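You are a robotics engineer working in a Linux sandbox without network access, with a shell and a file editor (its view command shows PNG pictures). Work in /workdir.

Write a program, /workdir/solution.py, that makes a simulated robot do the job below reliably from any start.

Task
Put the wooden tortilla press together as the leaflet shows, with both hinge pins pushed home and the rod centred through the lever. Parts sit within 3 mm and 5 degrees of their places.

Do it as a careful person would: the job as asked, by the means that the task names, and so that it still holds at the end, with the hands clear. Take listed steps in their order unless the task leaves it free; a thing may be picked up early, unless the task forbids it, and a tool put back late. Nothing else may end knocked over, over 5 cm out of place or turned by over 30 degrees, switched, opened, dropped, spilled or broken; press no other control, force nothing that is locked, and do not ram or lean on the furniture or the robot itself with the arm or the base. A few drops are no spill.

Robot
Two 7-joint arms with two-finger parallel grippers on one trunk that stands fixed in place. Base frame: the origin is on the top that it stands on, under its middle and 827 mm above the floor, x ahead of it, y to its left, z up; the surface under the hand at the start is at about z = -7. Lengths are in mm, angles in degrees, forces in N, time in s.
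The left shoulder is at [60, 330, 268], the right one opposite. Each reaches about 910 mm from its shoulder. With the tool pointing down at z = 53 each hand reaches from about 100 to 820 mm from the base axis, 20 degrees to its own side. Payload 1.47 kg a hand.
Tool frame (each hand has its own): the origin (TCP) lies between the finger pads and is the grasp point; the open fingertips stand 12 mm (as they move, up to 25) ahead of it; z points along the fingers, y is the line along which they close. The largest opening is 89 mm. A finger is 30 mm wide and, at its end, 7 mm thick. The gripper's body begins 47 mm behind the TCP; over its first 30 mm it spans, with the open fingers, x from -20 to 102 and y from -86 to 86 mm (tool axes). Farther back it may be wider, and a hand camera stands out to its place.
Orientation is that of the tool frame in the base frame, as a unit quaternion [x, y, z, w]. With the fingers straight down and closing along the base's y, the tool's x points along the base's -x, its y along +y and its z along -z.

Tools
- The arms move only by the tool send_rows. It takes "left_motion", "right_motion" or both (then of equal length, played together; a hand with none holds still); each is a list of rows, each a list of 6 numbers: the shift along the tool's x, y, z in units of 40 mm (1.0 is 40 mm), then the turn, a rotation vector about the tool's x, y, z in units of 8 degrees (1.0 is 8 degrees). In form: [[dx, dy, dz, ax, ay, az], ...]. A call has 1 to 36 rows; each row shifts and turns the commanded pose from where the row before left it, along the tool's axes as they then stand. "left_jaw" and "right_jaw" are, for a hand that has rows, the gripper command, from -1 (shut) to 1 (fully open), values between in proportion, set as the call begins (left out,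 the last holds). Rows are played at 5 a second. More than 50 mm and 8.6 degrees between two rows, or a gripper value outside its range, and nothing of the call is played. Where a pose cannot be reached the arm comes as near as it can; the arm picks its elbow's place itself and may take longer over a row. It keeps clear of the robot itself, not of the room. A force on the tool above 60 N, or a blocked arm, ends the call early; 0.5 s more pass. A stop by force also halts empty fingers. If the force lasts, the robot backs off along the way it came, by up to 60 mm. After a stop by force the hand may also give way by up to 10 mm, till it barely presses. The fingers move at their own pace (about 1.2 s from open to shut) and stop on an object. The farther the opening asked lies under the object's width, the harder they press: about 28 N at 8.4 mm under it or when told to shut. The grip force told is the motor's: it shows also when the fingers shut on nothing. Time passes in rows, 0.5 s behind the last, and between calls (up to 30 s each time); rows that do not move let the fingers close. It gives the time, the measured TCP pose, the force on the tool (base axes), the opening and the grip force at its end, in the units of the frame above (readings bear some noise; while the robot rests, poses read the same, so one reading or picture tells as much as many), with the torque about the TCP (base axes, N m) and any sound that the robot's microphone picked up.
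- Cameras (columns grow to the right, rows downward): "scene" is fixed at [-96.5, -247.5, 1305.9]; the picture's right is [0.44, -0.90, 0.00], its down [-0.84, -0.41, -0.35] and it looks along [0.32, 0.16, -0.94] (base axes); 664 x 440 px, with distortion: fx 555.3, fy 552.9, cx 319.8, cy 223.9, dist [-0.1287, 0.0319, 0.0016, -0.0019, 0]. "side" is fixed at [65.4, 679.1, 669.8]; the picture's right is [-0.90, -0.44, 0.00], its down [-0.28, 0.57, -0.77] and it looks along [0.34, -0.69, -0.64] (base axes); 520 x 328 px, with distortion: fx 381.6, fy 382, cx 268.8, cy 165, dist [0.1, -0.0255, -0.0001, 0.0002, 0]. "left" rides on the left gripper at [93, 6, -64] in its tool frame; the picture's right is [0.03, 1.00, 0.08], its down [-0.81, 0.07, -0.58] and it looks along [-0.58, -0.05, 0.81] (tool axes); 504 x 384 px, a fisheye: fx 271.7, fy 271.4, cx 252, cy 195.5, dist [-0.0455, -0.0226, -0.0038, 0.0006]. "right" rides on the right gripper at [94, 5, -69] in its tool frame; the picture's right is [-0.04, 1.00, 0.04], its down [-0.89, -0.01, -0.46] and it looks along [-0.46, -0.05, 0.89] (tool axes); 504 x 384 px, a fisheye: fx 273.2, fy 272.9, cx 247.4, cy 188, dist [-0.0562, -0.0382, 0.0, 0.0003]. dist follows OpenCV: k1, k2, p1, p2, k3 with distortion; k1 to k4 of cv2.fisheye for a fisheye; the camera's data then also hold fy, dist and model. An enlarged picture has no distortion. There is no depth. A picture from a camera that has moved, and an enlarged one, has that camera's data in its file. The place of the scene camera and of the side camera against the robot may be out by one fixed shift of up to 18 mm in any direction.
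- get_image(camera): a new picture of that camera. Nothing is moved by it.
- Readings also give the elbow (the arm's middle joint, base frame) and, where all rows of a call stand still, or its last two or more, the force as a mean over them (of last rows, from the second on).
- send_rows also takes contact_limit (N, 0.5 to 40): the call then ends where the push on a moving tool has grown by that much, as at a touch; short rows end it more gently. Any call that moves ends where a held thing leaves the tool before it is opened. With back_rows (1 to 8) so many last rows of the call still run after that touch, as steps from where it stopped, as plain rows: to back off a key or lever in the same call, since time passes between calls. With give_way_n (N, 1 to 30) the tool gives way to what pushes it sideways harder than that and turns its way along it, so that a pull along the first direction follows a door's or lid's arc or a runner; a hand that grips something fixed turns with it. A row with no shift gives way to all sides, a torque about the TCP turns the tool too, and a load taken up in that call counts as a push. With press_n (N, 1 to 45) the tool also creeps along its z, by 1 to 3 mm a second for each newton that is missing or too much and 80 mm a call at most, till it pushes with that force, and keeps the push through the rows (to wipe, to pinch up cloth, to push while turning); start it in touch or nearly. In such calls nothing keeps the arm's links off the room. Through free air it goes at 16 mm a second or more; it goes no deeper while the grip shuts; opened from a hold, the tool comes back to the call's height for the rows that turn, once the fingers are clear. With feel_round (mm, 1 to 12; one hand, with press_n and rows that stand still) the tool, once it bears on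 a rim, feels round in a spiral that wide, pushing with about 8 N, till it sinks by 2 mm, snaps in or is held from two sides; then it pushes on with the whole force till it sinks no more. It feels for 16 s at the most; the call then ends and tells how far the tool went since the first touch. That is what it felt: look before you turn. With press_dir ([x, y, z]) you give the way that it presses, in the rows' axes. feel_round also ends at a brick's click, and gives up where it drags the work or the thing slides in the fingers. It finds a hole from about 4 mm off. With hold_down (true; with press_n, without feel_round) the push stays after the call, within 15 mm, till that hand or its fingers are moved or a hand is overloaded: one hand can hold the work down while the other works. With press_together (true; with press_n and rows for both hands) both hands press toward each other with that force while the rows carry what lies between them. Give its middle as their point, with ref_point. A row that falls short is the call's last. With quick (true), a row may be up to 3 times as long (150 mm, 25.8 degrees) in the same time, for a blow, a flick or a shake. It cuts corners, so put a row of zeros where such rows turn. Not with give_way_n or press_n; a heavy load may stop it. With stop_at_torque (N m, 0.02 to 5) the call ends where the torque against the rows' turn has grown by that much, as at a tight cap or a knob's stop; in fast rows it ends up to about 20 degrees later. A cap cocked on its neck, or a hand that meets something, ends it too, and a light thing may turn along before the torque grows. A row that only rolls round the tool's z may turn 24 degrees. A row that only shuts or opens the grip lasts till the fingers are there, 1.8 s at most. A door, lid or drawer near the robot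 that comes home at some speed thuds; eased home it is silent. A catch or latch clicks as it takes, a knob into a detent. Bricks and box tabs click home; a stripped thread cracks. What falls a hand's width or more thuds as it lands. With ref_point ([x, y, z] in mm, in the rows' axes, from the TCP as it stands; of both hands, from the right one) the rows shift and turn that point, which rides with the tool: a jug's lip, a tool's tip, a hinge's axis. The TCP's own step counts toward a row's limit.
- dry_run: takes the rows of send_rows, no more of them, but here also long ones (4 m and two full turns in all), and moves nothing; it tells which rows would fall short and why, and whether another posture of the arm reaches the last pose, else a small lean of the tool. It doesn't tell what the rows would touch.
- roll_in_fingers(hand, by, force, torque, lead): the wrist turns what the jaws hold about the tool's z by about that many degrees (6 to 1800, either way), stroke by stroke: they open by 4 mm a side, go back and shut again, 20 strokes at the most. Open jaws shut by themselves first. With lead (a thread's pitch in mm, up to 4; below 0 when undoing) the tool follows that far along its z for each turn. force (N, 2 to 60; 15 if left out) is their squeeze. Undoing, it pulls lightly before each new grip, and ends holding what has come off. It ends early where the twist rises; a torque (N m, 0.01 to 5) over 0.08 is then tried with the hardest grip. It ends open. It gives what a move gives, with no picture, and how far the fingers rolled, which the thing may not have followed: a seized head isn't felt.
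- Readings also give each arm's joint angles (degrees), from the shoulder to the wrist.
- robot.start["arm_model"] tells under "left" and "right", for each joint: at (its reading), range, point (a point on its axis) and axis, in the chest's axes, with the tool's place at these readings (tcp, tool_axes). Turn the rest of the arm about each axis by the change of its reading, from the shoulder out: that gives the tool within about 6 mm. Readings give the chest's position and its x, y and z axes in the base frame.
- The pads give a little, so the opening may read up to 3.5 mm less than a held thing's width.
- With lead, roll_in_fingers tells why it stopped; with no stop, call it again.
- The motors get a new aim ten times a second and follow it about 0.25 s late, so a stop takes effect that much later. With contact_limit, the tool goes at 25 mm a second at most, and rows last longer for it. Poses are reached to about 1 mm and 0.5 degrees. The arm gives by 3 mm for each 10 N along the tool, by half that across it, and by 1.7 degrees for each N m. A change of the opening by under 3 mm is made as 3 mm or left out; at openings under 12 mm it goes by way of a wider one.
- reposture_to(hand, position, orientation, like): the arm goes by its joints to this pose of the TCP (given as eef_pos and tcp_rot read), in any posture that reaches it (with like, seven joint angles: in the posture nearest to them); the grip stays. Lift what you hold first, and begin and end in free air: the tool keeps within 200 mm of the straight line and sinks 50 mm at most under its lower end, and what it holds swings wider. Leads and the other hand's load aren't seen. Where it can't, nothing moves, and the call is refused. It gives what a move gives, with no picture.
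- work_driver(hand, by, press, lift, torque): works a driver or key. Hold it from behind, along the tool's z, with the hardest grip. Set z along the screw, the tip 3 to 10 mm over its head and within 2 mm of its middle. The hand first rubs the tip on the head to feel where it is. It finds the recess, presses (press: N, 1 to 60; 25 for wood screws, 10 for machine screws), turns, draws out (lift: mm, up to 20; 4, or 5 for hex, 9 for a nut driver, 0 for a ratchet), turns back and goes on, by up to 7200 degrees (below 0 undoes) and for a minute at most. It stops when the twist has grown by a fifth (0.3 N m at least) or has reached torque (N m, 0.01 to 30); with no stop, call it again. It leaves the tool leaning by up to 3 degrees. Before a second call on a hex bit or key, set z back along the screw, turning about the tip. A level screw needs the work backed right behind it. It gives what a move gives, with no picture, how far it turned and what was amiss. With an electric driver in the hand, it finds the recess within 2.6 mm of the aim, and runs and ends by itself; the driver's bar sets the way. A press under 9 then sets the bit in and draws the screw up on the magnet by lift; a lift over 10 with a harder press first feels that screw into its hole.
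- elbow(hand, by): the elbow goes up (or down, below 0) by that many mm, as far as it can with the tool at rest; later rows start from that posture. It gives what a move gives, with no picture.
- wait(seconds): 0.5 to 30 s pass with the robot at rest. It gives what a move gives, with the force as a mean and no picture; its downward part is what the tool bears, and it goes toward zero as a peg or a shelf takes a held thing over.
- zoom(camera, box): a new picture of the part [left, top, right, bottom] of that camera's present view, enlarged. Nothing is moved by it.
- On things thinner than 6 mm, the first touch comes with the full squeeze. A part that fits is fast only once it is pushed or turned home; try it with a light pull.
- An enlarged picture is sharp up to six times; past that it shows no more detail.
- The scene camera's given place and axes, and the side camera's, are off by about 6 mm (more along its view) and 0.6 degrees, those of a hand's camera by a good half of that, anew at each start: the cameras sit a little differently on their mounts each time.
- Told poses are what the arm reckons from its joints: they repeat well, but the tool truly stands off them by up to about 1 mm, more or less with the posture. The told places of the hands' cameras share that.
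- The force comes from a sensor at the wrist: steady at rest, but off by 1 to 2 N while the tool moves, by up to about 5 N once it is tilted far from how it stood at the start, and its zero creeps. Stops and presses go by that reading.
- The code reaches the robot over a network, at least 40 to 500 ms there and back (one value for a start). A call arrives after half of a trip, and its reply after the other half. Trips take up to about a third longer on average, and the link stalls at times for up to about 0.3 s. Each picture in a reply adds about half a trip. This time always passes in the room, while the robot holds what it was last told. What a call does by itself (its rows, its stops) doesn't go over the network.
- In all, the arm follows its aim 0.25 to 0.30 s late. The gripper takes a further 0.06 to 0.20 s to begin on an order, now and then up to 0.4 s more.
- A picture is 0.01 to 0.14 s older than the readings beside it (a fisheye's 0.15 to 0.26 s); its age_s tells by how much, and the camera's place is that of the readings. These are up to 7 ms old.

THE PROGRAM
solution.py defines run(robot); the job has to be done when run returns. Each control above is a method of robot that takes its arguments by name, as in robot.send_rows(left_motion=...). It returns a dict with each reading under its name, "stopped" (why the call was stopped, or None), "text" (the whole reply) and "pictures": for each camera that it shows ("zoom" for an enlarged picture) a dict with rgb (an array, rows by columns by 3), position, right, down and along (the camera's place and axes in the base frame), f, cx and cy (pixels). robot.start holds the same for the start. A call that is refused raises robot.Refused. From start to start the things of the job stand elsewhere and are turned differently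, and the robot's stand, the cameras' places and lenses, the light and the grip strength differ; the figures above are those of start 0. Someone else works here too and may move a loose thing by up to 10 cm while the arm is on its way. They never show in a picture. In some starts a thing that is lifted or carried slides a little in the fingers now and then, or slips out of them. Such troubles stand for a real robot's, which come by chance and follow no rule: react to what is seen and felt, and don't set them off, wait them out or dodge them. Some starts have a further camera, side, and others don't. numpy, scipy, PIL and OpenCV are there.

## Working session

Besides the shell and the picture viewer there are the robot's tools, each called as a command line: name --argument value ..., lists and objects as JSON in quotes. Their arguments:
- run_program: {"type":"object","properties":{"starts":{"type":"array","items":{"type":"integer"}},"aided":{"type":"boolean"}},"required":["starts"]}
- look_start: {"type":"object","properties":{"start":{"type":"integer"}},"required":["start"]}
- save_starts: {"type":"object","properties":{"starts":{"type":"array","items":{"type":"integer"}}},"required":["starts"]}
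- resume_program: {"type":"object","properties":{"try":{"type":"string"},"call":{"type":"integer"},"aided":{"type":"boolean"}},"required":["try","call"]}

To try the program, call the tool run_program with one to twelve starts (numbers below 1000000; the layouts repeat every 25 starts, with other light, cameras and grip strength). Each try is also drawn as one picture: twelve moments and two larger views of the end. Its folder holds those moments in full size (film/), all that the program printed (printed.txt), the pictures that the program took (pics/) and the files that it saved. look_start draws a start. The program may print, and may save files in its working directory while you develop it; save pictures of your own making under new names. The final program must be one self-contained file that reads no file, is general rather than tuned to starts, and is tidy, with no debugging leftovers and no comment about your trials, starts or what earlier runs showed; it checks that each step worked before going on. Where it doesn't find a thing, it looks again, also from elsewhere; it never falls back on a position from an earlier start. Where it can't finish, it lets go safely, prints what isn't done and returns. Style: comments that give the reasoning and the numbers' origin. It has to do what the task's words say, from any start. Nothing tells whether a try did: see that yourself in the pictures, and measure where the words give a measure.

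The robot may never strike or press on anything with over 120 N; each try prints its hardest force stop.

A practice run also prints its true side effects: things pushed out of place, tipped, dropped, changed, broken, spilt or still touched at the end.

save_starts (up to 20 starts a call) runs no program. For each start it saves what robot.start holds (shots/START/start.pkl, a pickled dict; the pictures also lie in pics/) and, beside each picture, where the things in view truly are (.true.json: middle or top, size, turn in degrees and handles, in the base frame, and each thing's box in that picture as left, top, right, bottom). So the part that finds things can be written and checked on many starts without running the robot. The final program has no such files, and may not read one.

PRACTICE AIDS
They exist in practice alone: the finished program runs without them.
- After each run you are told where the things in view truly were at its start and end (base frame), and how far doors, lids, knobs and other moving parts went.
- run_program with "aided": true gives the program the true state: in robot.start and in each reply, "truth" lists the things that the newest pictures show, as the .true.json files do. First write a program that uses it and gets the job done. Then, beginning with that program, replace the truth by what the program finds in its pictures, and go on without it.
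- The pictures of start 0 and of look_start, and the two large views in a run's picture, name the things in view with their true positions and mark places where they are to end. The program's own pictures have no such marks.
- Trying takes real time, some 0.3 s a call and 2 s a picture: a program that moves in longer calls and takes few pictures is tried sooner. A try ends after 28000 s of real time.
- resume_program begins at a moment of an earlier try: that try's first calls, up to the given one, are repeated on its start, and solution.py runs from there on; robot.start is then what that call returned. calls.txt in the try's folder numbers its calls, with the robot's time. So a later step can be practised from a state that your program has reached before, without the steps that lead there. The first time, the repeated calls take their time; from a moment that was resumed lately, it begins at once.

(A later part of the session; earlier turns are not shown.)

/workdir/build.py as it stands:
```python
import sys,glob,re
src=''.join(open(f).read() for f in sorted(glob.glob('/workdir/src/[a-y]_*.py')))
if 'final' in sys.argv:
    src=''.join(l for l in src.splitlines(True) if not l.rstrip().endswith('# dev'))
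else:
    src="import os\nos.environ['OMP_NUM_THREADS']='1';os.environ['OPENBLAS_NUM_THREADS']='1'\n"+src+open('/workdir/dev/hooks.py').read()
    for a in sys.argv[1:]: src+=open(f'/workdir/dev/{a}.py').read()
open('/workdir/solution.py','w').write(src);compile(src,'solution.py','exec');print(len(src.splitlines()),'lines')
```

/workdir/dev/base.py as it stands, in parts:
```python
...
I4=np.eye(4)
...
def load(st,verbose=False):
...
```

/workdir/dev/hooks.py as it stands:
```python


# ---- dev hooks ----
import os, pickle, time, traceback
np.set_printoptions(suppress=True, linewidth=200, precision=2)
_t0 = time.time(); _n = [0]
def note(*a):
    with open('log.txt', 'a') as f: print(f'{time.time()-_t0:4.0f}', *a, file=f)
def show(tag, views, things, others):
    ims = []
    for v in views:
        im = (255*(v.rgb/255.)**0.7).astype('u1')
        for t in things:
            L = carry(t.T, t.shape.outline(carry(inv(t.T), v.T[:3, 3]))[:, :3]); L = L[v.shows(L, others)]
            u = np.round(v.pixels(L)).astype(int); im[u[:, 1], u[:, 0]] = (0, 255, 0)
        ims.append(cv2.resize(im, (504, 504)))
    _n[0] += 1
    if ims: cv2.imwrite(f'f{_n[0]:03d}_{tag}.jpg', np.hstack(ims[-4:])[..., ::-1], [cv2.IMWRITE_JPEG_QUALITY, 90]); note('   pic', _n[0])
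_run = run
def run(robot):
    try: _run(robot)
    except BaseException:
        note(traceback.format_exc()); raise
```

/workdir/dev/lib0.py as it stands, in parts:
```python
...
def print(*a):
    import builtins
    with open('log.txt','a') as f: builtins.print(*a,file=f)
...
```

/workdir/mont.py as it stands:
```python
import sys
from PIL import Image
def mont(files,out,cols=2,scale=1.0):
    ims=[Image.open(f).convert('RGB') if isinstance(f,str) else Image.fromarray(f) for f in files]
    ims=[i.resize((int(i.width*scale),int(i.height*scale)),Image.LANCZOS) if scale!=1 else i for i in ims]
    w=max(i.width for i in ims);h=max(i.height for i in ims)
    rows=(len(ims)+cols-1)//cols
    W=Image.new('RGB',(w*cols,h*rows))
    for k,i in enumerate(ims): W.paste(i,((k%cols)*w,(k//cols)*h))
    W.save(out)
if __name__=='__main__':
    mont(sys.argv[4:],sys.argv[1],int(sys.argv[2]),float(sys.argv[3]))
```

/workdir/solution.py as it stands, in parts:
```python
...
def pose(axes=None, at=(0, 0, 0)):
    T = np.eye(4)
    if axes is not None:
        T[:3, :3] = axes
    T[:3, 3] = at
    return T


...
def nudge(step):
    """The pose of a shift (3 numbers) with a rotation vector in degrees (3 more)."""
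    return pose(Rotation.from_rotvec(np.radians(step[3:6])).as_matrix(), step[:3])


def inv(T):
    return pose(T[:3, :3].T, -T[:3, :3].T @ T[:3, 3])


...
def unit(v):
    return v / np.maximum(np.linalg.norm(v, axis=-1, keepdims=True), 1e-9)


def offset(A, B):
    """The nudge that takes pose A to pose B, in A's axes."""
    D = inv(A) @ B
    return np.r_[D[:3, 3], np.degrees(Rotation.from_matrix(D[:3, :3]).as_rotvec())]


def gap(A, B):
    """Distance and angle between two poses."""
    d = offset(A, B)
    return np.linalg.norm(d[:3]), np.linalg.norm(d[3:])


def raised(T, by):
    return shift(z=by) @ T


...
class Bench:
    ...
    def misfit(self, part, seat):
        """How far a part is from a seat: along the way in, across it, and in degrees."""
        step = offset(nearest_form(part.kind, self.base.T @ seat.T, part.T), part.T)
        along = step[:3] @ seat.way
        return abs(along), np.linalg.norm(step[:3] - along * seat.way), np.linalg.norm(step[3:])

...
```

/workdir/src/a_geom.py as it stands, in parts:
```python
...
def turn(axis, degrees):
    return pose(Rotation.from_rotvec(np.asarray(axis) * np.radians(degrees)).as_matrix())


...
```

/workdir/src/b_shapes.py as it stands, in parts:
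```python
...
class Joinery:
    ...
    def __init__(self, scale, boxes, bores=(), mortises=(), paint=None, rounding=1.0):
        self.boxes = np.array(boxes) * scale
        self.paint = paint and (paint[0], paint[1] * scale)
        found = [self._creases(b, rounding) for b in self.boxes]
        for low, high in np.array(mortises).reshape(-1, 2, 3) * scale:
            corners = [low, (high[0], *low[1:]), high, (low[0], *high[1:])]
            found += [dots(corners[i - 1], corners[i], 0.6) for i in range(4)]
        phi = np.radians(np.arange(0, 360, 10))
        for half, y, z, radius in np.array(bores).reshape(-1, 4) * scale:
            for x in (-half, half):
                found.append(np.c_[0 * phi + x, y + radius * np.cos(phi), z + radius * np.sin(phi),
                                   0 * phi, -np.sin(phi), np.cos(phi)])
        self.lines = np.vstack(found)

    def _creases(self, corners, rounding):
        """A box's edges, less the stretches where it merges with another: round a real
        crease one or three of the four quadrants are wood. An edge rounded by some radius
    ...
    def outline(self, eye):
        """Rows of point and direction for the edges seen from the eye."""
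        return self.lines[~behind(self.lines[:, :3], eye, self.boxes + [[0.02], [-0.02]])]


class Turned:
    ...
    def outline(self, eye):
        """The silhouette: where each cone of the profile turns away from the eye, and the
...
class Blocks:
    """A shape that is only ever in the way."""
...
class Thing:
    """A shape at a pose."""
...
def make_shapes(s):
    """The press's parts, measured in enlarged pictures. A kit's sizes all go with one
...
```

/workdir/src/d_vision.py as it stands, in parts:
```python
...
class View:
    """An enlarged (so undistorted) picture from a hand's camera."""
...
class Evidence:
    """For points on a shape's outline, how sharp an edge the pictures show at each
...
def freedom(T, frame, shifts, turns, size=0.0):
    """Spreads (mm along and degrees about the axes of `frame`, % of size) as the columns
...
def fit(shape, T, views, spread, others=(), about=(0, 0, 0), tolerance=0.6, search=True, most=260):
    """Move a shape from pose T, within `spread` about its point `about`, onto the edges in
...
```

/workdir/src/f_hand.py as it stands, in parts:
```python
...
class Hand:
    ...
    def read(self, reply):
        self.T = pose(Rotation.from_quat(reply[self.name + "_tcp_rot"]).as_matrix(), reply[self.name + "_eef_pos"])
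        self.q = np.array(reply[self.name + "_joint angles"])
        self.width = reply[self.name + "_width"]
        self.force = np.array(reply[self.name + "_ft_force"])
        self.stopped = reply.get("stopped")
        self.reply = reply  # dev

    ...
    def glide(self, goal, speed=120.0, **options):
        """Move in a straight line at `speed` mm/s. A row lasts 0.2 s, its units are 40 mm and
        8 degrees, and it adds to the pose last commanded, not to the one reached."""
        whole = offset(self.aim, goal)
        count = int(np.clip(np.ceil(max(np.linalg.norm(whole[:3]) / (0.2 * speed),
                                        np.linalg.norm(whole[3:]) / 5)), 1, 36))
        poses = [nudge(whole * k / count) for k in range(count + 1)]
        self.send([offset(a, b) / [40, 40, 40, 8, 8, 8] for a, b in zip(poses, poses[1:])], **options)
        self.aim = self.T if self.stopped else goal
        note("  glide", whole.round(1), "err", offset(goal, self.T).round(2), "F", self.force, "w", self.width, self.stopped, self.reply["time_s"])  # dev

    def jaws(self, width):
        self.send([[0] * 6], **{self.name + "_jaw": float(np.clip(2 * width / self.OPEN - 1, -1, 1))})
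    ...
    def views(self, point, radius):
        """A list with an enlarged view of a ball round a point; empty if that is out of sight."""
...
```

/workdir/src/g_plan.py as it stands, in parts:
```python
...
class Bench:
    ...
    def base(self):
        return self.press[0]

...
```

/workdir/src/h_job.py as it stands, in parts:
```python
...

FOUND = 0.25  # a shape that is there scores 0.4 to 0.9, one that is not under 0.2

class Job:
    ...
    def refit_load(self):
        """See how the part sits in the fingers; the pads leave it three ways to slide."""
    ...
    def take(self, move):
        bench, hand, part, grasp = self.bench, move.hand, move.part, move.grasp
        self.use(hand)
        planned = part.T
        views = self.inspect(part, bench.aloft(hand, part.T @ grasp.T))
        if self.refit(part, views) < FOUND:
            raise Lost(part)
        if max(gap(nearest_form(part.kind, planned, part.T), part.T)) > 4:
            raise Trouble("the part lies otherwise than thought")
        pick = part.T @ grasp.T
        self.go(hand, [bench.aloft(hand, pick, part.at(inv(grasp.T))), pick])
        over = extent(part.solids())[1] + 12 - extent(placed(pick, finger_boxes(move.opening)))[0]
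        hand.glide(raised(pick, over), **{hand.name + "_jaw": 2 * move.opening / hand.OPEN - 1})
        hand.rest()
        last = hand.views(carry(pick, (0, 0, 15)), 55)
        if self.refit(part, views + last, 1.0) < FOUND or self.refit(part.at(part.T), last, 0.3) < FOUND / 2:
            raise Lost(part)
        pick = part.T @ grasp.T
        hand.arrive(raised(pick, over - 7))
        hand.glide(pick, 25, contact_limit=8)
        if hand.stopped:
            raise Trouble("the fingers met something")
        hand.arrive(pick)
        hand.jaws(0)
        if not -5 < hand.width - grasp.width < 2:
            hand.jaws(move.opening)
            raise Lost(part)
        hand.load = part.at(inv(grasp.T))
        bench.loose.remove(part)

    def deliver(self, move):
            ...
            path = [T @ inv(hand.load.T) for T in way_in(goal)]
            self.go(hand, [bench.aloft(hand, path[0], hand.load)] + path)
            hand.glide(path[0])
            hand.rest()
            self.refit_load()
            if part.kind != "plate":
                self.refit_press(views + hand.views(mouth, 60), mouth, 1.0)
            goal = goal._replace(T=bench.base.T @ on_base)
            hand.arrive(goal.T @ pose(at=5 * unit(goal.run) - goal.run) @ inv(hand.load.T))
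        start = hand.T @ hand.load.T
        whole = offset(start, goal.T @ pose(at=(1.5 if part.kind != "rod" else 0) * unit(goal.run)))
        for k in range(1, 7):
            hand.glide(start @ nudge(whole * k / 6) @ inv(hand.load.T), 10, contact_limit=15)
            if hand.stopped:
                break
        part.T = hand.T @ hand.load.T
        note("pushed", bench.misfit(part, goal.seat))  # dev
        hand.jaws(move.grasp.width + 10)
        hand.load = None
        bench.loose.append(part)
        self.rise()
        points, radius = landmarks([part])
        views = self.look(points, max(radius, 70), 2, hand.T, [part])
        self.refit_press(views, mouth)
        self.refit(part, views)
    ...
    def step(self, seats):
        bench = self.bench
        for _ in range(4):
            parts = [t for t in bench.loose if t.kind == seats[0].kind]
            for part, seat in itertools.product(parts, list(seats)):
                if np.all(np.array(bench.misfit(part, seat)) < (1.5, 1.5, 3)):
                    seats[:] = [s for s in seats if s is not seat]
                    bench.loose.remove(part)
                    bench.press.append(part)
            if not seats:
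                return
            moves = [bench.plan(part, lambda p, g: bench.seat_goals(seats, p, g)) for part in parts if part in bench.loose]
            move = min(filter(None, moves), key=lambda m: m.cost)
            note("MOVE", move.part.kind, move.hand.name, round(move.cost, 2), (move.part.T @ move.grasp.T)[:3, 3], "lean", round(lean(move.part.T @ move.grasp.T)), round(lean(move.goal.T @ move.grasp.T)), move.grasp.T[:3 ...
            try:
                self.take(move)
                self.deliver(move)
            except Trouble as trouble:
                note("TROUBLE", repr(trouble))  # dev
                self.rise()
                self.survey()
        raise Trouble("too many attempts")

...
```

```bash
cd /workdir
python - <<'E'
s=open('src/f_hand.py').read()
s=s.replace('''        self.aim = self.T if self.stopped else goal
''','''        gone = offset(self.aim, self.T)[:3] @ whole[:3] / max(whole[:3] @ whole[:3], 1e-6)
        self.aim = self.aim @ nudge(whole * gone) if self.stopped else goal
''').replace('self.width, self.stopped, self.reply["time_s"])  # dev\n\n    def jaws','self.width, self.stopped and self.stopped[26:70], self.reply["time_s"])  # dev\n\n    def jaws')
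open('src/f_hand.py','w').write(s)
s=open('src/h_job.py').read()
s=s.replace("        hand.arrive(raised(pick, over - 7))\n","        hand.glide(raised(pick, over - 7))\n").replace("        hand.arrive(pick)\n","").replace("hand.arrive(goal.T","hand.glide(goal.T")
a=s.index("        start = hand.T @ hand.load.T");b=s.index("        part.T = hand.T @ hand.load.T")
s=s[:a]+'''        end = goal.T @ pose(at=(1.5 if part.kind != "rod" else 0) * unit(goal.run)) @ inv(hand.load.T)
        for limit in (3, 6, 10, 15):
            hand.glide(end, 8, contact_limit=limit)
            if gap(hand.T, end)[0] < 3 or not hand.stopped:
                break
        self.refit_load()
'''+s[b:]
s=s.replace("FOUND = 0.25","FOUND = 0.4").replace("range(4):\n            parts","range(5):\n            parts").replace('note("pushed", bench.misfit(part, goal.seat))','note("pushed", np.array(bench.misfit(part, goal.seat)))')
open('src/h_job.py','w').write(s)
s=open('dev/hooks.py').read()
s=s.replace("    _n[0] += 1\n","""    _n[0] += 1
    pickle.dump(dict(tag=tag,views=[dict(rgb=cv2.imencode('.png',v.rgb)[1],T=v.T,f=v.f,c=v.centre,near=[(t.kind,t.shape.boxes,t.T) for t in v.near]) for v in views[-4:]],things=[(t.kind,t.T) for t in things],others=[(t.kind,t.T) for t in others],scale=_job[0].bench.scale),open(f'f{_n[0]:03d}.pkl','wb'))
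""").replace("_run = run\n","""_run = run; _job = []; _init = Job.__init__
def _init2(self, robot): _job.append(self); _init(self, robot)
Job.__init__ = _init2
""").replace("note(traceback.format_exc()); raise","note(traceback.format_exc()); print('CRASH', traceback.format_exc()[-200:])")
open('dev/hooks.py','w').write(s)
E
python build.py aided; df -h /workdir | tail -1
```

```text
1263 lines
/dev/vda        252G  2.3G   79G   3% /
```

run_program --starts '[10,0]' --aided true

```text
start 10: the program ran to its end; ended at 5 s after 2 calls; force stops 0; side effects: none; picture: runs/013_start10/film.png
truly, at the start (base frame, mm): press base middle [340.0, 3.0, 23.0], turned -96.0 degrees; short hinge post middle [353.0, -299.0, 32.0], turned 140.0 degrees; tall lever post middle [201.0, -200.0, 54.0], turned -137.0 degrees; hinge pin middle [461.0, 334.0, 15.0], turned -149.0 degrees; short hinge post middle [501.0, -380.0, 32.0], turned -112.0 degrees; tall lever post middle [435.0, -338.0, 54.0], turned -35.0 degrees; hinge pin middle [509.0, -153.0, 15.0], turned -93.0 degrees; pressing plate middle [301.0, 225.0, 31.0], turned -6.0 degrees; press lever middle [352.0, -149.0, 19.0], turned 90.0 degrees; lever rod middle [233.0, -299.0, 22.0], turned 92.0 degrees; tortilla press board middle [349.0, -16.0, 11.0], turned -88.0 degrees; tortilla press leaflet middle [713.0, 22.0, 131.0], turned -85.0 degrees
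truly, at the end (base frame, mm): press base middle [340.0, 3.0, 23.0], turned -96.0 degrees; short hinge post middle [353.0, -299.0, 32.0], turned 140.0 degrees; tall lever post middle [201.0, -200.0, 54.0], turned -137.0 degrees; hinge pin middle [461.0, 334.0, 15.0], turned -149.0 degrees; short hinge post middle [501.0, -380.0, 32.0], turned -112.0 degrees; tall lever post middle [435.0, -338.0, 54.0], turned -35.0 degrees; hinge pin middle [509.0, -153.0, 15.0], turned -93.0 degrees; pressing plate middle [301.0, 225.0, 31.0], turned -6.0 degrees; press lever middle [352.0, -149.0, 19.0], turned 90.0 degrees; lever rod middle [233.0, -299.0, 22.0], turned 92.0 degrees
CRASH kages/numpy/_core/_methods.py", line 47, in _amin
    return umr_minimum(a, axis, None, out, keepdims, initial, where)
ValueError: zero-size array to reduction operation minimum which has no identity

start 0: the program ran to its end; ended at 5 s after 2 calls; force stops 0; side effects: none; picture: runs/013_start0/film.png
truly, at the start (base frame, mm): press base middle [342.0, 4.0, 18.0], turned -93.0 degrees; short hinge post middle [293.0, -333.0, 27.0], turned -133.0 degrees; tall lever post middle [190.0, -150.0, 49.0], turned -149.0 degrees; hinge pin middle [373.0, 351.0, 10.0], turned -23.0 degrees; short hinge post middle [511.0, -56.0, 27.0], turned 40.0 degrees; tall lever post middle [433.0, -362.0, 49.0], turned 95.0 degrees; hinge pin middle [425.0, -227.0, 10.0], turned -131.0 degrees; pressing plate middle [290.0, 215.0, 26.0], turned 83.0 degrees; press lever middle [340.0, -137.0, 14.0], turned 88.0 degrees; lever rod middle [211.0, -267.0, 17.0], turned 87.0 degrees; tortilla press board middle [352.0, 3.0, 6.0], turned -93.0 degrees; tortilla press leaflet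 middle [689.0, -62.0, 126.0], turned -98.0 degrees
truly, at the end (base frame, mm): press base middle [342.0, 4.0, 18.0], turned -93.0 degrees; short hinge post middle [293.0, -333.0, 27.0], turned -133.0 degrees; tall lever post middle [190.0, -150.0, 49.0], turned -149.0 degrees; hinge pin middle [373.0, 351.0, 10.0], turned -23.0 degrees; short hinge post middle [511.0, -56.0, 27.0], turned 40.0 degrees; tall lever post middle [433.0, -362.0, 49.0], turned 95.0 degrees; hinge pin middle [425.0, -227.0, 10.0], turned -131.0 degrees; pressing plate middle [290.0, 215.0, 26.0], turned 83.0 degrees; press lever middle [340.0, -137.0, 14.0], turned 88.0 degrees; lever rod middle [211.0, -267.0, 17.0], turned 87.0 degrees; tortilla press board middle [352.0, 3.0, 6.0], turned -93.0 degrees; tortilla press leaflet middle [689.0, -62.0, 126.0], turned -98.0 degrees
CRASH kages/numpy/_core/_methods.py", line 47, in _amin
    return umr_minimum(a, axis, None, out, keepdims, initial, where)
ValueError: zero-size array to reduction operation minimum which has no identity
```

```bash
cd /workdir && cat > lg.sh <<'E'
#!/bin/bash
# compact log
grep -v -e ' swing' -e '  pic' $1/log.txt | grep -v -P 'glide.*F \[ ?-?[01]\.\d? +-?[01]\.\d? +-?[01]\.\d? *\].*None' | sed 's/  */ /g; s/\[ /[/g; s/-0\. /0 /g; s/0\. /0 /g' | cut -c1-170
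E
chmod +x lg.sh; ./lg.sh runs/013_start10 | grep -v 'refit.* [13] 0.[6-9]' | head -120
```

```text
 1 MOVE short post right 1.19 [501. -380 58.08] lean 0 0 [0 0 26.08] [0 1. -0.] 39.815384615384616
 5 Traceback (most recent call last):
 File "solution.py", line 1242, in run
 try: _run(robot)
 ~~~~^^^^^^^
 File "solution.py", line 1218, in run
 Job(robot).work()
 ~~~~~~~~~~~~~~~^^
 File "solution.py", line 1184, in work
 self.step(seats)
 ~~~~~~~~~^^^^^^^
 File "solution.py", line 1173, in step
 self.take(move)
 ~~~~~~~~~^^^^^^
 File "solution.py", line 1092, in take
 views = self.inspect(part, bench.aloft(hand, part.T @ grasp.T))
 File "solution.py", line 1083, in inspect
 points, radius = landmarks([part])
 ~~~~~~~~~^^^^^^^^
 File "solution.py", line 1203, in landmarks
 return points, np.linalg.norm(points - (points.min(0) + points.max(0)) / 2, axis=1).max() + 25
 ~~~~~~~~~~^^^
 return umr_minimum(a, axis, None, out, keepdims, initial, where)
ValueError: zero-size array to reduction operation minimum which has no identity
```

```bash
cd /workdir && python - <<'E'
s=open('src/b_shapes.py').read()
s=s.replace("        self.lines = np.vstack(found)\n\n    def _creases","        self.lines = np.vstack(found)\n        self.cores = self.boxes + (0.29 * rounding + 0.02) * np.array([[1], [-1]])\n\n    def _creases")
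s=s.replace("eye, self.boxes + [[0.02], [-0.02]])]","eye, self.cores)]")
open('src/b_shapes.py','w').write(s)
s=open('dev/hooks.py').read()
s=s.replace("print('CRASH', traceback.format_exc()[-200:])","raise SystemExit('crash, see log')")
open('dev/hooks.py','w').write(s)
E
cat > /tmp/t.py <<'E'
exec(open('dev/base.py').read())
SH=make_shapes(1);ims=[]
for k in('short post','plate','lever','base','pin'):
    eye=np.array([200,-120,250.])*(1 if k in('short post','pin') else 3);L=SH[k].outline(eye)[:,:3]
    z=unit(-eye);x=unit(np.cross(z,Z));y=np.cross(z,x);p=(L-eye)@np.stack([x,y,z],1);u=(p[:,:2]/p[:,2:]*1200+200).astype(int)
    im=np.zeros((400,400,3),'u1');im[u[:,1].clip(0,399),u[:,0].clip(0,399)]=255;ims.append(im)
mont(ims,'v/a.png',5)
E
python /tmp/t.py; python build.py aided
```

```text
1264 lines
```

View /workdir/v/a.png

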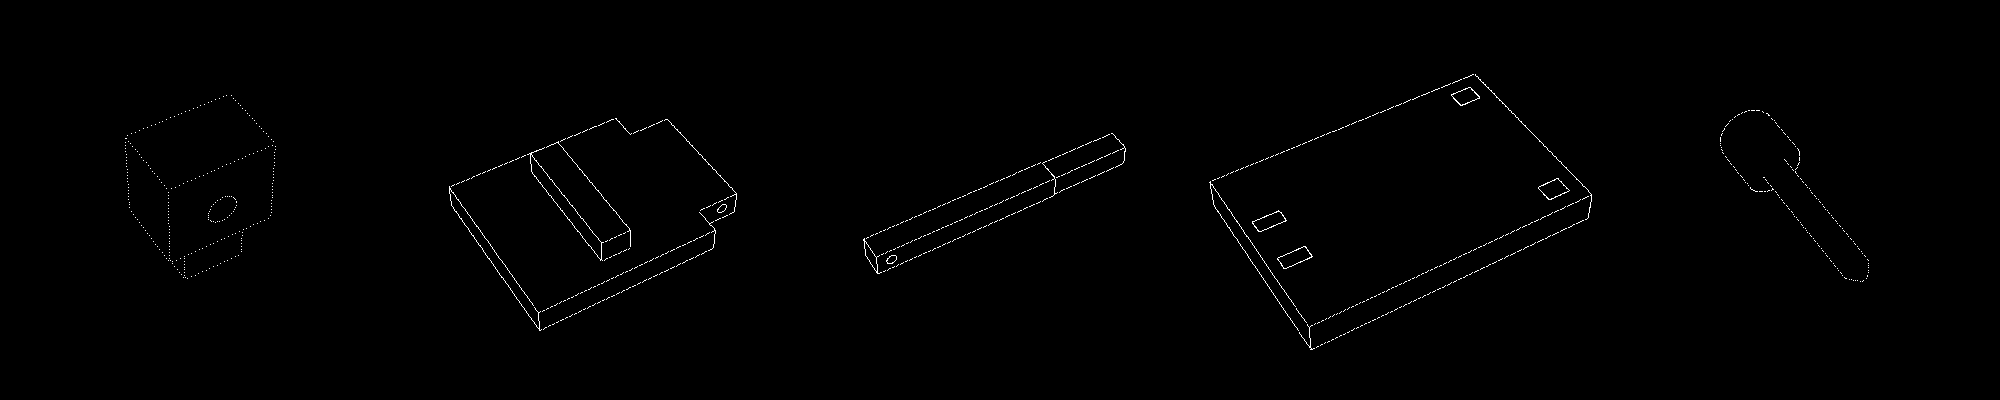

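run_program --starts '[10,0]' --aided true

```text
start 10: the program crashed; ended at 113 s after 85 calls; force stops 0; side effects: none; picture: runs/014_start10/film.png
truly, at the start (base frame, mm): press base middle [340.0, 3.0, 23.0], turned -96.0 degrees; short hinge post middle [353.0, -299.0, 32.0], turned 140.0 degrees; tall lever post middle [201.0, -200.0, 54.0], turned -137.0 degrees; hinge pin middle [461.0, 334.0, 15.0], turned -149.0 degrees; short hinge post middle [501.0, -380.0, 32.0], turned -112.0 degrees; tall lever post middle [435.0, -338.0, 54.0], turned -35.0 degrees; hinge pin middle [509.0, -153.0, 15.0], turned -93.0 degrees; pressing plate middle [301.0, 225.0, 31.0], turned -6.0 degrees; press lever middle [352.0, -149.0, 19.0], turned 90.0 degrees; lever rod middle [233.0, -299.0, 22.0], turned 92.0 degrees; tortilla press board middle [349.0, -16.0, 11.0], turned -88.0 degrees; tortilla press leaflet middle [713.0, 22.0, 131.0], turned -85.0 degrees
truly, at the end (base frame, mm): press base middle [340.0, 3.0, 23.0], turned -96.0 degrees; short hinge post middle [455.0, 59.0, 44.0], turned 84.0 degrees; tall lever post middle [201.0, -200.0, 54.0], turned -137.0 degrees; hinge pin middle [460.0, 335.0, 15.0], turned -150.0 degrees; short hinge post middle [441.0, -75.0, 44.0], turned -96.0 degrees; tall lever post middle [435.0, -338.0, 54.0], turned -35.0 degrees; hinge pin middle [510.0, -153.0, 15.0], turned -92.0 degrees; pressing plate middle [301.0, 225.0, 31.0], turned -6.0 degrees; press lever middle [352.0, -149.0, 19.0], turned 90.0 degrees; lever rod middle [233.0, -299.0, 22.0], turned 92.0 degrees; tortilla press board middle [349.0, -16.0, 11.0], turned -88.0 degrees
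crash, see log

start 0: the program crashed; ended at 286 s after 222 calls; force stops 0; side effects: wp pin0 is still touched; picture: runs/014_start0/film.png
truly, at the start (base frame, mm): press base middle [342.0, 4.0, 18.0], turned -93.0 degrees; short hinge post middle [293.0, -333.0, 27.0], turned -133.0 degrees; tall lever post middle [190.0, -150.0, 49.0], turned -149.0 degrees; hinge pin middle [373.0, 351.0, 10.0], turned -23.0 degrees; short hinge post middle [511.0, -56.0, 27.0], turned 40.0 degrees; tall lever post middle [433.0, -362.0, 49.0], turned 95.0 degrees; hinge pin middle [425.0, -227.0, 10.0], turned -131.0 degrees; pressing plate middle [290.0, 215.0, 26.0], turned 83.0 degrees; press lever middle [340.0, -137.0, 14.0], turned 88.0 degrees; lever rod middle [211.0, -267.0, 17.0], turned 87.0 degrees; tortilla press board middle [352.0, 3.0, 6.0], turned -93.0 degrees; tortilla press leaflet middle [689.0, -62.0, 126.0], turned -98.0 degrees
truly, at the end (base frame, mm): press base middle [338.0, 25.0, 18.0], turned -86.0 degrees; short hinge post middle [442.0, 100.0, 39.0], turned -86.0 degrees; tall lever post middle [190.0, -150.0, 49.0], turned -149.0 degrees; hinge pin middle [541.0, 263.0, 146.0], turned -91.0 degrees; short hinge post middle [541.0, 301.0, 133.0], turned -84.0 degrees; tall lever post middle [433.0, -362.0, 49.0], turned 95.0 degrees; hinge pin middle [425.0, -227.0, 10.0], turned -131.0 degrees; pressing plate middle [358.0, 27.0, 56.0], turned -86.0 degrees; press lever middle [340.0, -137.0, 14.0], turned 88.0 degrees; lever rod middle [211.0, -267.0, 17.0], turned 87.0 degrees; tortilla press leaflet middle [689.0, -62.0, 126.0], turned -98.0 degrees; tortilla press board middle [352.0, 3.0, 6.0], turned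 -93.0 degrees
truly, parts that move: mill setting screw turns from 0 (shut) to 180 (open) degrees: 40.7 at the start, 40.7 to 40.7 on the way, 40.7 at the end
crash, see log
```

```bash
cd /workdir && ./lg.sh runs/014_start10 | grep -v 'refit.* [13] 0.[6-9]' | head -130
```

```text
 1 MOVE short post right 1.19 [501. -380 58.08] lean 0 0 [0 0 26.08] [0 1. -0.] 39.815384615384616
 13 calibrate right 0.94 [-2.91 0.6 -0.5 0.44 -0.04 -0.29]
 19 refit short post 2 0.94 [0.76 -1.21 -0.13 -0.58 0.02 -0.51]
 31 jaws 0 24.0 27.6 [0 0 0.1] 25.7
 51 refit press 2 0.86 [0.82 -0.68 -0.7 0 0 0.25]
 52 in hand short post 0.85 [0.26 -0.02 -0.02 0.09 1.23 -0.17]
 62 in hand short post 0.77 [0.15 0.06 -0.08 0.1 -0.29 0.01]
 70 glide [0.4 -0.1 22.4 0 0 0 ] err [-0.16 0.06 -16.23 0.02 -0.2 0.08] F [0.6 0.2 -0.7] w 23.5 nd): the force on the tool changed by as muc 45.1
 78 glide [0.3 -0.1 16.2 0 0 0 ] err [-0.25 -0.16 -2.33 0.03 -0.09 -0.03] F [1.2 -0.2 0.3] w 23.5 and): the force on the tool changed by as mu 48.3
 79 in hand short post 0.67 [0.4 0.13 -0.34 0.04 0.11 0.08]
 79 pushed [1.17 0.18 0.08]
 81 jaws 33.8 34.1 0.0 [0.2 0 -0.2] 50.0
 89 refit press 2 0.83 [-0.27 -0.17 0.18 0 0 -0.08]
 90 refit short post 2 0.9 [-0.36 -1.19 -0.7 -0.47 -0.05 -0.07]
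 90 seen short post [0.29 0.81 0.45]
 90 MOVE short post right 1.6 [355.37 -296.17 58.41] lean 15 15 [0 -3.69 26.41] [0 -0.97 -0.26] 39.815384615384616
 100 refit short post 2 0.9 [0.33 0.75 -0.45 -0.48 0.37 -0.55]
 112 jaws 0 23.5 28.0 [-0.3 -0.2 -0.1] 76.2
 131 refit press 2 0.94 [0.58 0.12 0.67 0 0 -0.04]
 132 in hand short post 0.87 [0.26 0.05 -1.02 0.1 -0.34 0 ]
 142 in hand short post 0.88 [0.25 -0.02 -0.12 0.05 0.34 0.02]
 151 glide [5.8 -0.1 21.6 0 0 0 ] err [-2.34 -0.04 -10.67 0.05 0.29 -0.16] F [1.5 0.3 -0.8] w 23.5 nd): the force on the tool changed by as muc 95.9
 156 glide [2.8 0 10.5 0 0 0 ] err [-0.17 -0.04 -1.83 0.29 0.39 -0.19] F [3.2 1.5 0.6] w 23.5 None 98.0
 158 in hand short post 0.7 [-0.71 -0.03 0.29 0.1 -0.58 -0.12]
 158 pushed [0.18 0.46 0.53]
 160 jaws 33.8 34.3 0.1 [-0.1 0.2 -0.3] 99.7
 170 refit press 2 0.91 [-0.85 -0.46 -0.17 0 0 -0.13]
 170 refit short post 2 0.87 [0.08 0.84 -0.65 0.26 -0.52 0.14]
 170 seen short post [0.3 0.97 1.18]
 170 MOVE plate right 1.15 [298.87 204.77 59.65] lean 0 0 [0 -20.34 28.65] [1. 0 -0.] 43.78461538461539
 175 Traceback (most recent call last):
 File "solution.py", line 1243, in run
 try: _run(robot)
 ~~~~^^^^^^^
 File "solution.py", line 1219, in run
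 Job(robot).work()
 ~~~~~~~~~~~~~~~^^
 File "solution.py", line 1185, in work
 self.step(seats)
 ~~~~~~~~~^^^^^^^
 File "solution.py", line 1174, in step
 self.take(move)
 ~~~~~~~~~^^^^^^
 File "solution.py", line 1093, in take
 views = self.inspect(part, bench.aloft(hand, part.T @ grasp.T))
 File "solution.py", line 1085, in inspect
 return self.look(points, radius, 2, liked, [part], earlier)
 ~~~~~~~~~^^^^^^^^^^^^^^^^^^^^^^^^^^^^^^^^^^^^^^^^^^^
 File "solution.py", line 1030, in look
 self.swing(hand, *self.bench.viewpoint(hand, points, radius, liked, [v.T[:3, 3] for v in views],
 ~~~~~~~~~~^^^^^^^^^^^^^^^^^^^^^^^^^^^^^^^^^^^^^^^^^^^^^^^^^^^^^^^^^^^^^^^^^^^^^^^^^^^^^^^^^^^^^^
 self.bench.things(without), slant))
 ^^^^^^^^^^^^^^^^^^^^^^^^^^^^^^^^^^^
 hand.swing(q, T)
 ~~~~~~~~~~^^^^^^
 self.read(self.robot.reposture_to(hand=self.name, position=T[:3, 3].tolist(), like=q.tolist(),
 ~~~~~~~~~~~~~~~~~~~~~~~^^^^^^^^^^^^^^^^^^^^^^^^^^^^^^^^^^^^^^^^^^^^^^^^^^^^^^^^^^^^^
 orientation=Rotation.from_matrix(T[:3, :3]).as_quat().tolist()))
 ^^^^^^^^^^^^^^^^^^^^^^^^^^^^^^^^^^^^^^^^^^^^^^^^^^^^^^^^^^^^^^^
 ~~~~~~~~~~~~^^
Refused: it found no way there; nothing moved
```

```bash
cd /workdir && grep swing runs/014_start10/log.txt | tail -2; tail -2 runs/014_start10/calls.txt | cut -c1-400; ./lg.sh runs/014_start0 | grep -v 'refit.* [13] 0.[6-9]' | sed -n '/MOVE plate/,/Traceback/p'; tail -2 runs/014_start0/log.txt
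```

```text
    hand.swing(q, T)
  File "solution.py", line 654, in swing
83 111.9 s wait
84 112.1 s zoom
 193 MOVE plate right 2.28 [310.14 212.53 54.65] lean 0 0 [0 -20.29 28.65] [1. 0 -0.] 43.712820512820514
 204 calibrate right 0.98 [3.6 0.2 7.74 0.08 -0.06 -0.23]
 209 refit plate 2 0.67 [-0.3 0.63 -0.04 -0.16 0 0.16]
 220 jaws 0 27.6 27.9 [0.3 -0.4 0.6] 140.7
 223 glide [-0.3 -0.1 -125.2 0.1 0 0 ] err [-0.5 0.06 0.31 -0.09 -0.08 0.09] F [0 0.1 -5.1] w 27.6 None 142.7
 235 refit press 2 0.81 [0.99 0.15 0.13 0 0 0.01]
 236 in hand plate 0.64 [0.8 0.37 -0.43 0.11 -0.26 0.06]
 241 glide [-0.3 -0.1 57.5 0 0 0 ] err [0.66 -0.27 0.09 -0.05 -0.09 0.01] F [-0.1 0.1 -4.7] w 27.6 None 153.5
 243 in hand plate 0.74 [-0.21 0.04 -0.04 0.12 0.51 -0.01]
 245 glide [0.3 -0.1 5. -0.1 -0.5 0 ] err [0.42 -0.11 -0.05 -0.26 -0.07 0 ] F [0.1 0 -5. ] w 27.6 None 155.8
 253 glide [0.1 -0.1 34.2 0 0 0 ] err [0.43 0.3 -2.24 -0.09 0.09 0 ] F [0 0.2 -4.8] w 27.6 and): the force on the tool changed by as mu 160.9
 254 in hand plate 0.73 [-0.01 0.05 -0.04 0.11 0.12 0.01]
 254 pushed [0.79 0.62 0.21]
 257 jaws 37.7 37.2 0.0 [0.1 0.1 0.2] 162.5
 265 refit press 2 0.82 [-0.01 0.03 -0.37 0 0 -0.12]
 266 refit plate 2 0.65 [-0.6 0.96 -1.02 -0.08 0.16 -0.05]
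 266 seen plate [0.13 0.58 0.11]
 267 MOVE pin left 2.53 [401.85 344.66 36.49] lean 16 0 [-31.65 -5.44 23.31] [-1. 0 -0.] 33.815384615384616
 285 refit pin 2 0.79 [-0.94 0.5 0.04 0.06 -0.75 -0.77]
 297 jaws 0 17.7 28.2 [-0.7 0.1 -0.1] 197.8
 314 refit press 2 0.81 [0.01 -0.61 0.15 0 0 0.18]
 316 in hand pin 0.87 [-2.78 0.44 2.15 -0.11 -0.27 -0.26]
 325 in hand pin 0.86 [-1.48 0.14 1.36 -0.04 -0.69 0.3 ]
 334 glide [-52. 0 -0.9 0 0 0 ] err [40.37 0.18 -0.05 0.11 -0.07 0.13] F [-0.3 -0.8 0 ] w 17.7 nd): the force on the tool changed by as muc 218.0
 339 glide [-40.4 0 -0.7 0 0 0 ] err [38.14 -0.11 0.61 0.12 -0.07 -0.04] F [-0.3 -0.1 -0.5] w 17.7 d): the force on the tool changed by as much 219.8
 354 glide [-38.1 0 -0.6 0 0 0 ] err [4.13 -0.36 -2.26 0.45 0.41 0.37] F [1. -6.5 0.7] w 17.7 None 225.3
 355 in hand pin 0.91 [-0.62 0.04 -0.07 -0.02 1.36 0.26]
 355 pushed [2.48 1.59 1.88]
 359 jaws 27.8 28.5 0.0 [-0.3 -0.1 0 ] 227.0
 367 refit press 2 0.06 [-5.08 -1.23 0.28 0 0 1.22]
 367 refit pin 2 0.25 [-7.3 4.33 -0.01 0.05 0.18 -2.04]
 368 seen pin [2.48 1.59 1.88]
 369 MOVE pin left 1.94 [446.3 -99.95 64.74] lean 2 0 [-31.65 -3.7 16.8 ] [-1. 0 -0.] 33.815384615384616
 377 refit pin 2 0.25 [-7.43 4.61 -0.99 0.05 -0.16 -2.04]
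 377 TROUBLE Lost(<<run_path>.Thing object at 0x7fa557fceed0>)
 379 MOVE pin left 1.54 [446.94 -105.43 64.02] lean 6 0 [-31.65 0 18.82] [-1. 0 -0.] 33.815384615384616
 387 refit pin 2 0.61 [0.3 -0.22 -3.19 0.04 -0.87 -0.51]
 397 jaws 0 17.7 27.7 [-0.9 -0.5 -0.4] 259.7
 412 refit press 2 0.02 [-0.86 -3.17 -0.02 0 0 1.17]
 413 TROUBLE Trouble('base not found')
 415 MOVE pin left 1.6 [479.97 57.51 169.02] lean 6 0 [-31.65 0 18.82] [-1. 0 -0.] 33.815384615384616
 428 refit pin 2 0.11 [1.68 0.3 -0.12 -0.16 -0.11 2.03]
 428 TROUBLE Lost(<<run_path>.Thing object at 0x7fa557fcfdd0>)
 430 MOVE pin left 1.78 [547.64 133.73 169.02] lean 6 0 [-31.65 0 18.82] [-1. 0 -0.] 33.815384615384616
 447 refit pin 2 -0.0 [4.69 -4.69 2.84 -0.23 0.6 2.82]
 447 TROUBLE Lost(<<run_path>.Thing object at 0x7fa557d97530>)
 449 Traceback (most recent call last):
<run_path>.Trouble: too many attempts
```

View /workdir/runs/014_start0/film.png

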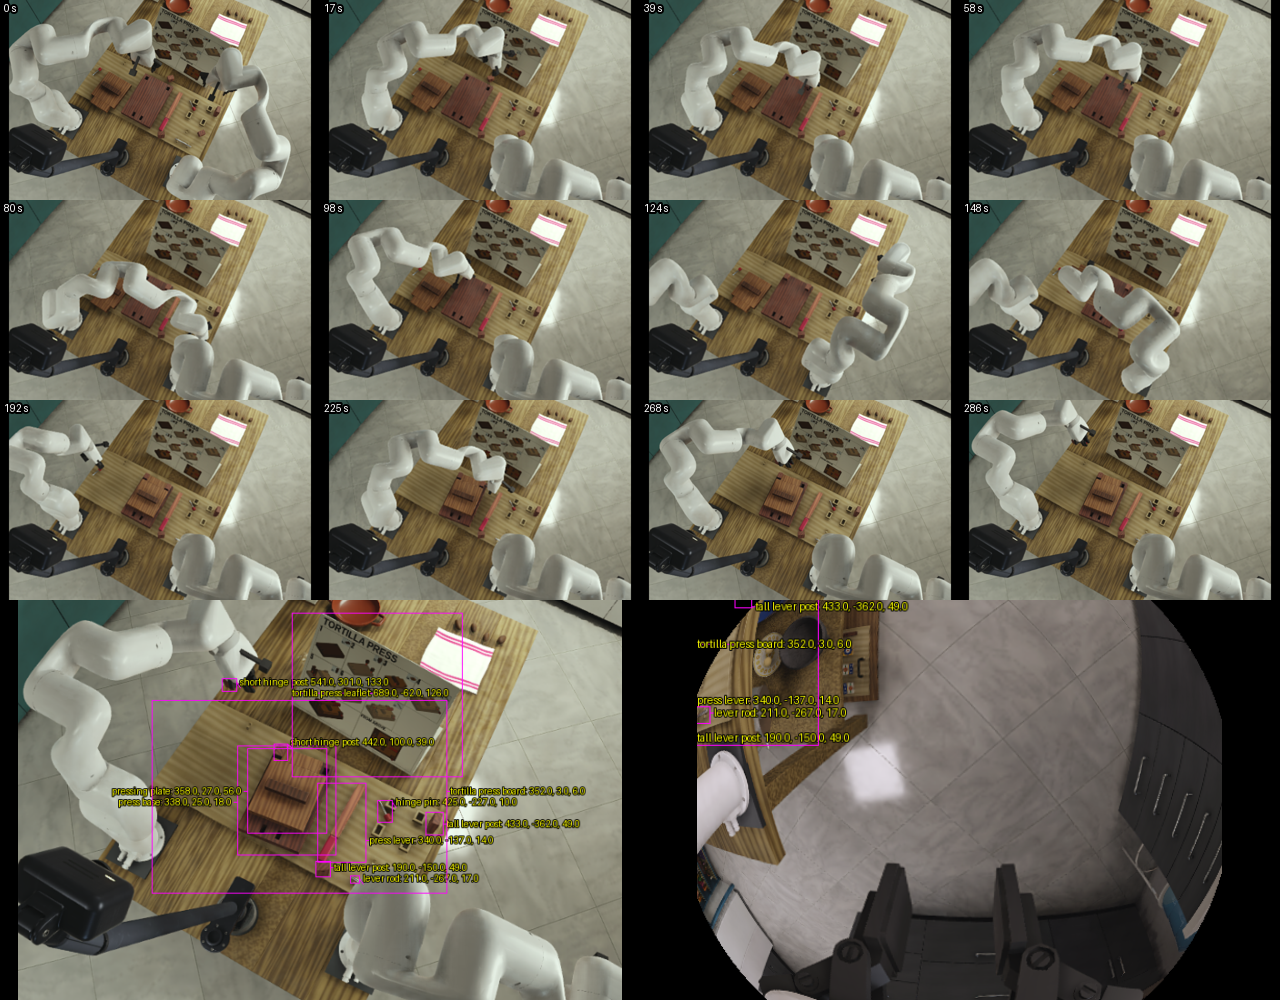

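```bash
cd /workdir/runs/014_start0 && grep -A1 -e 'in hand pin' -e 'refit pin' log.txt | grep pic | tr -s ' \n' ' '; ls f03* f04* | grep jpg | tr '\n' ' '; python - <<'E'
import sys,glob;sys.path.insert(0,'/workdir')
from mont import mont
import numpy as np
from PIL import Image
ims=[]
for f in sorted(glob.glob('f03[1-7]*.jpg')):
    a=np.array(Image.open(f));ims.append(a[:,-504:])
    if 'f036' in f: ims.append(a[:,:504])
mont(ims,'/workdir/v/a.png',4,.9)
E
```

```text
 285 pic 31 291 pic 32 291 pic 33 316 pic 35 325 pic 36 355 pic 38 368 pic 40 377 pic 41 387 pic 42 392 pic 43 392 pic 44 428 pic 46 447 pic 47 f030_refit.jpg f031_refit.jpg f032_refit.jpg f033_refit.jpg f034_press.jpg f035_hand.jpg f036_hand.jpg f037_press.jpg f038_hand.jpg f039_press.jpg f040_refit.jpg f041_refit.jpg f042_refit.jpg f043_refit.jpg f044_refit.jpg f045_press.jpg f046_refit.jpg f047_refit.jpg 
```

View /workdir/v/a.png

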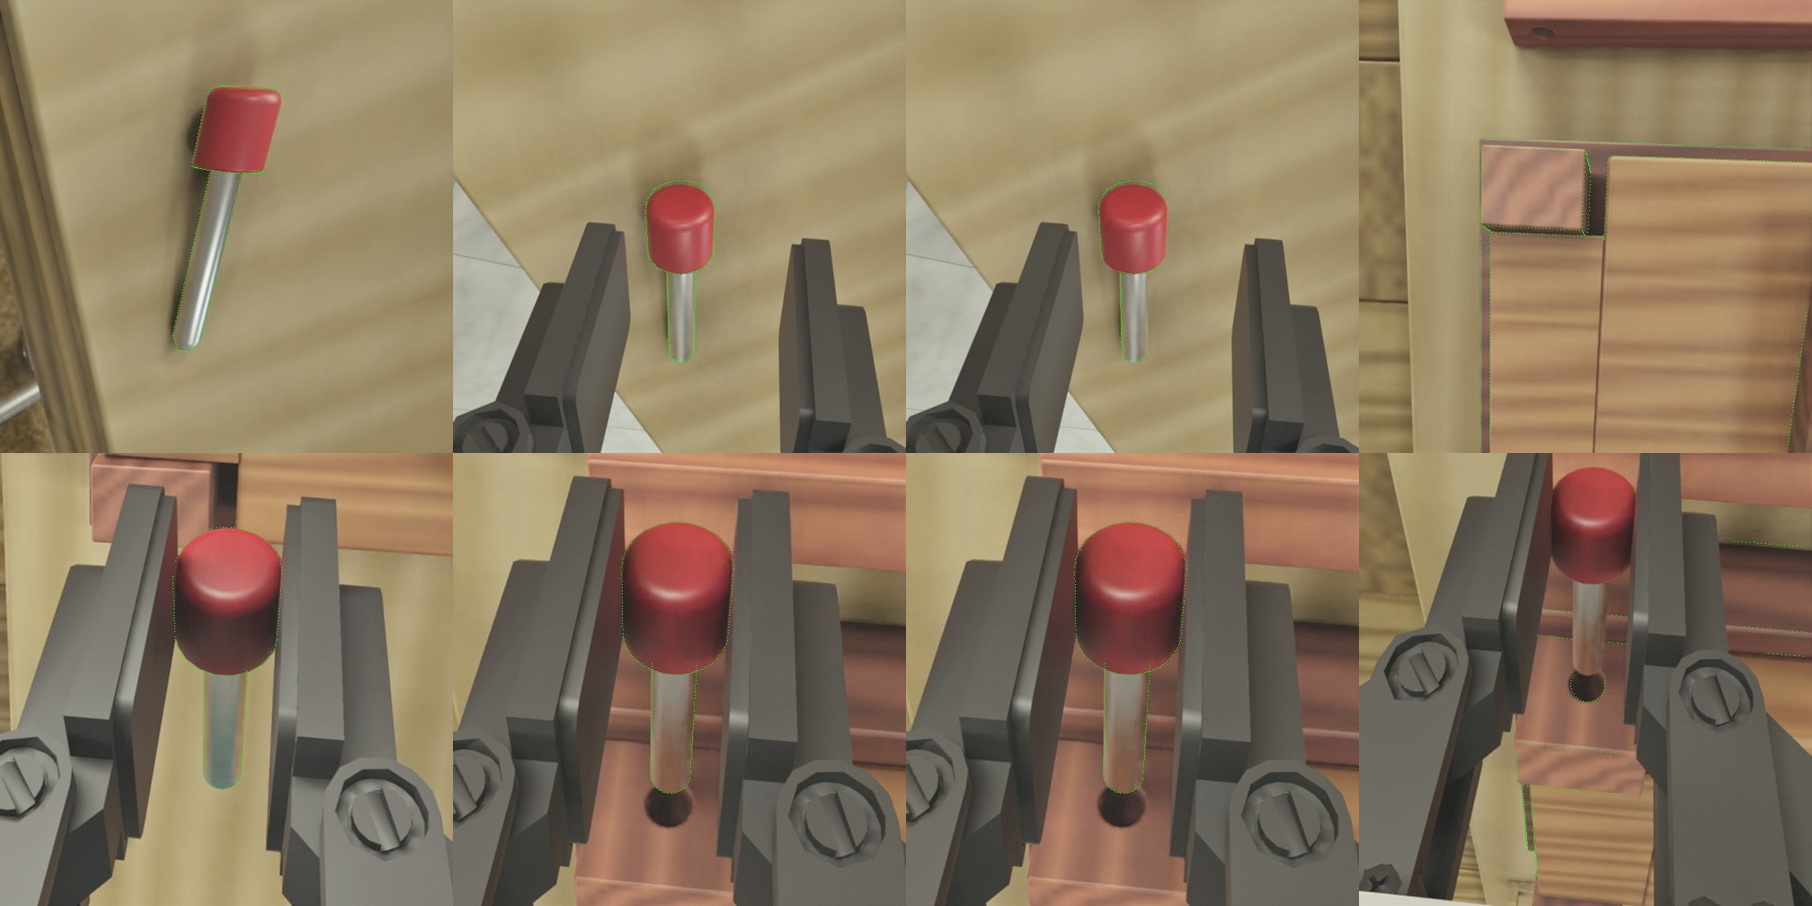

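```bash
cd /workdir && cat >> dev/base.py <<'E'
def loadf(run,n):
    D=pickle.load(open(f'/workdir/runs/{run}/f{n:03d}.pkl','rb'));SH=make_shapes(D['scale']);V=[]
    for v in D['views']:
        V.append(View(dict(rgb=cv2.imdecode(v['rgb'],1),f=v['f'],cx=v['c'][0]+.5,cy=v['c'][1]+.5),v['T'],[Thing(k,Blocks(b),T) for k,b,T in v['near']]))
    mk=lambda L:[Thing(k,SH.get(k,SH['base']),T) for k,T in L]
    return V,mk(D['things']),mk(D['others']),D['scale']
E
cat > dev/pindim.py <<'E'
exec(open('dev/base.py').read())
sets=[]
V,th,oth,s=loadf('014_start0',32);sets.append((V,th[0].T,s))
for st in(0,1,9):
    V,tr=load(st);s=[t for t in tr if 'board' in t['name']][0]['size'][0]/780
    W=[v for v in V if isinstance(v.tag,dict) and v.tag['name']=='hinge pin'];t=W[0].tag;W=[w for w in W if w.tag==t]
    sets.append((W,pose(at=t['centre'])@turn(Z,t['yaw']+180)@turn(Y,6),s))
for V,T,s in sets:
    sh=make_shapes(s)['pin'];r=fit(sh,T,V,freedom(T,I4,1.5,2,3),tolerance=.4);r=fit(sh,r.T,V,freedom(T,I4,1.5,2,3),tolerance=.3,search=False)
    e=Evidence(sh,r.T,V,2,most=900);col=(e.edges*np.exp(-.5*(e.across/.8)**2)).argmax(1);d=e.across[col]
    P=e.points/s;c=np.where(P[:,:1]<-14.9,[-24,0,0],np.c_[np.minimum(P[:,0],28),0*P[:,:2]]);d=d*np.sign(((P-c)*e.normals).sum(1));nx=abs(e.normals[:,0]);rad=np.hypot(P[:,1],P[:,2])
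    G={'back':(P[:,0]<-31)&(nx>.7),'corner':(P[:,0]<-29)&(nx>.3)&(nx<.7),'head':(P[:,0]>-29)&(P[:,0]<-15.5),'front':(abs(P[:,0]+15)<.6)&(nx>.4)&(rad>6),'shaft':(P[:,0]>-13)&(P[:,0]<28),'cone':(P[:,0]>29.5)&(P[:,0]<32.9),'tip':P[:,0]>32.9}
    print(len(V),round(s,3),round(r.score,2),round(r.size,3),' '.join(f'{k}:{np.median(d[m]):+.2f}' for k,m in G.items() if m.any()))
E
python dev/pindim.py; cd runs/014_start0; python - <<'E'
import sys,glob;sys.path.insert(0,'/workdir')
from mont import mont
import numpy as np
from PIL import Image
ims=[]
for n,k in((38,0),(40,0),(40,1),(45,0)):
    a=np.array(Image.open(glob.glob(f'f{n:03d}*.jpg')[0]));ims.append(a[:,504*k:504*k+504])
mont(ims,'/workdir/v/a.png',4,.9)
E
```

```text
3 0.99 0.47 0.965 back:-1.13 corner:-1.00 head:-0.20 front:+0.13 shaft:-0.13 cone:+0.63 tip:+0.90
4 0.99 0.53 0.985 back:-0.53 corner:-0.40 head:+0.00 front:-0.07 shaft:+0.00 cone:+0.67 tip:+0.43
3 0.979 0.37 0.977 back:-0.67 corner:-0.63 head:-0.20 front:+0.07 shaft:-0.07 cone:+0.47 tip:+0.33
3 0.951 0.59 0.971 back:-0.93 corner:-0.77 head:-0.20 front:+0.07 shaft:-0.07 cone:+0.63 tip:+0.40
```

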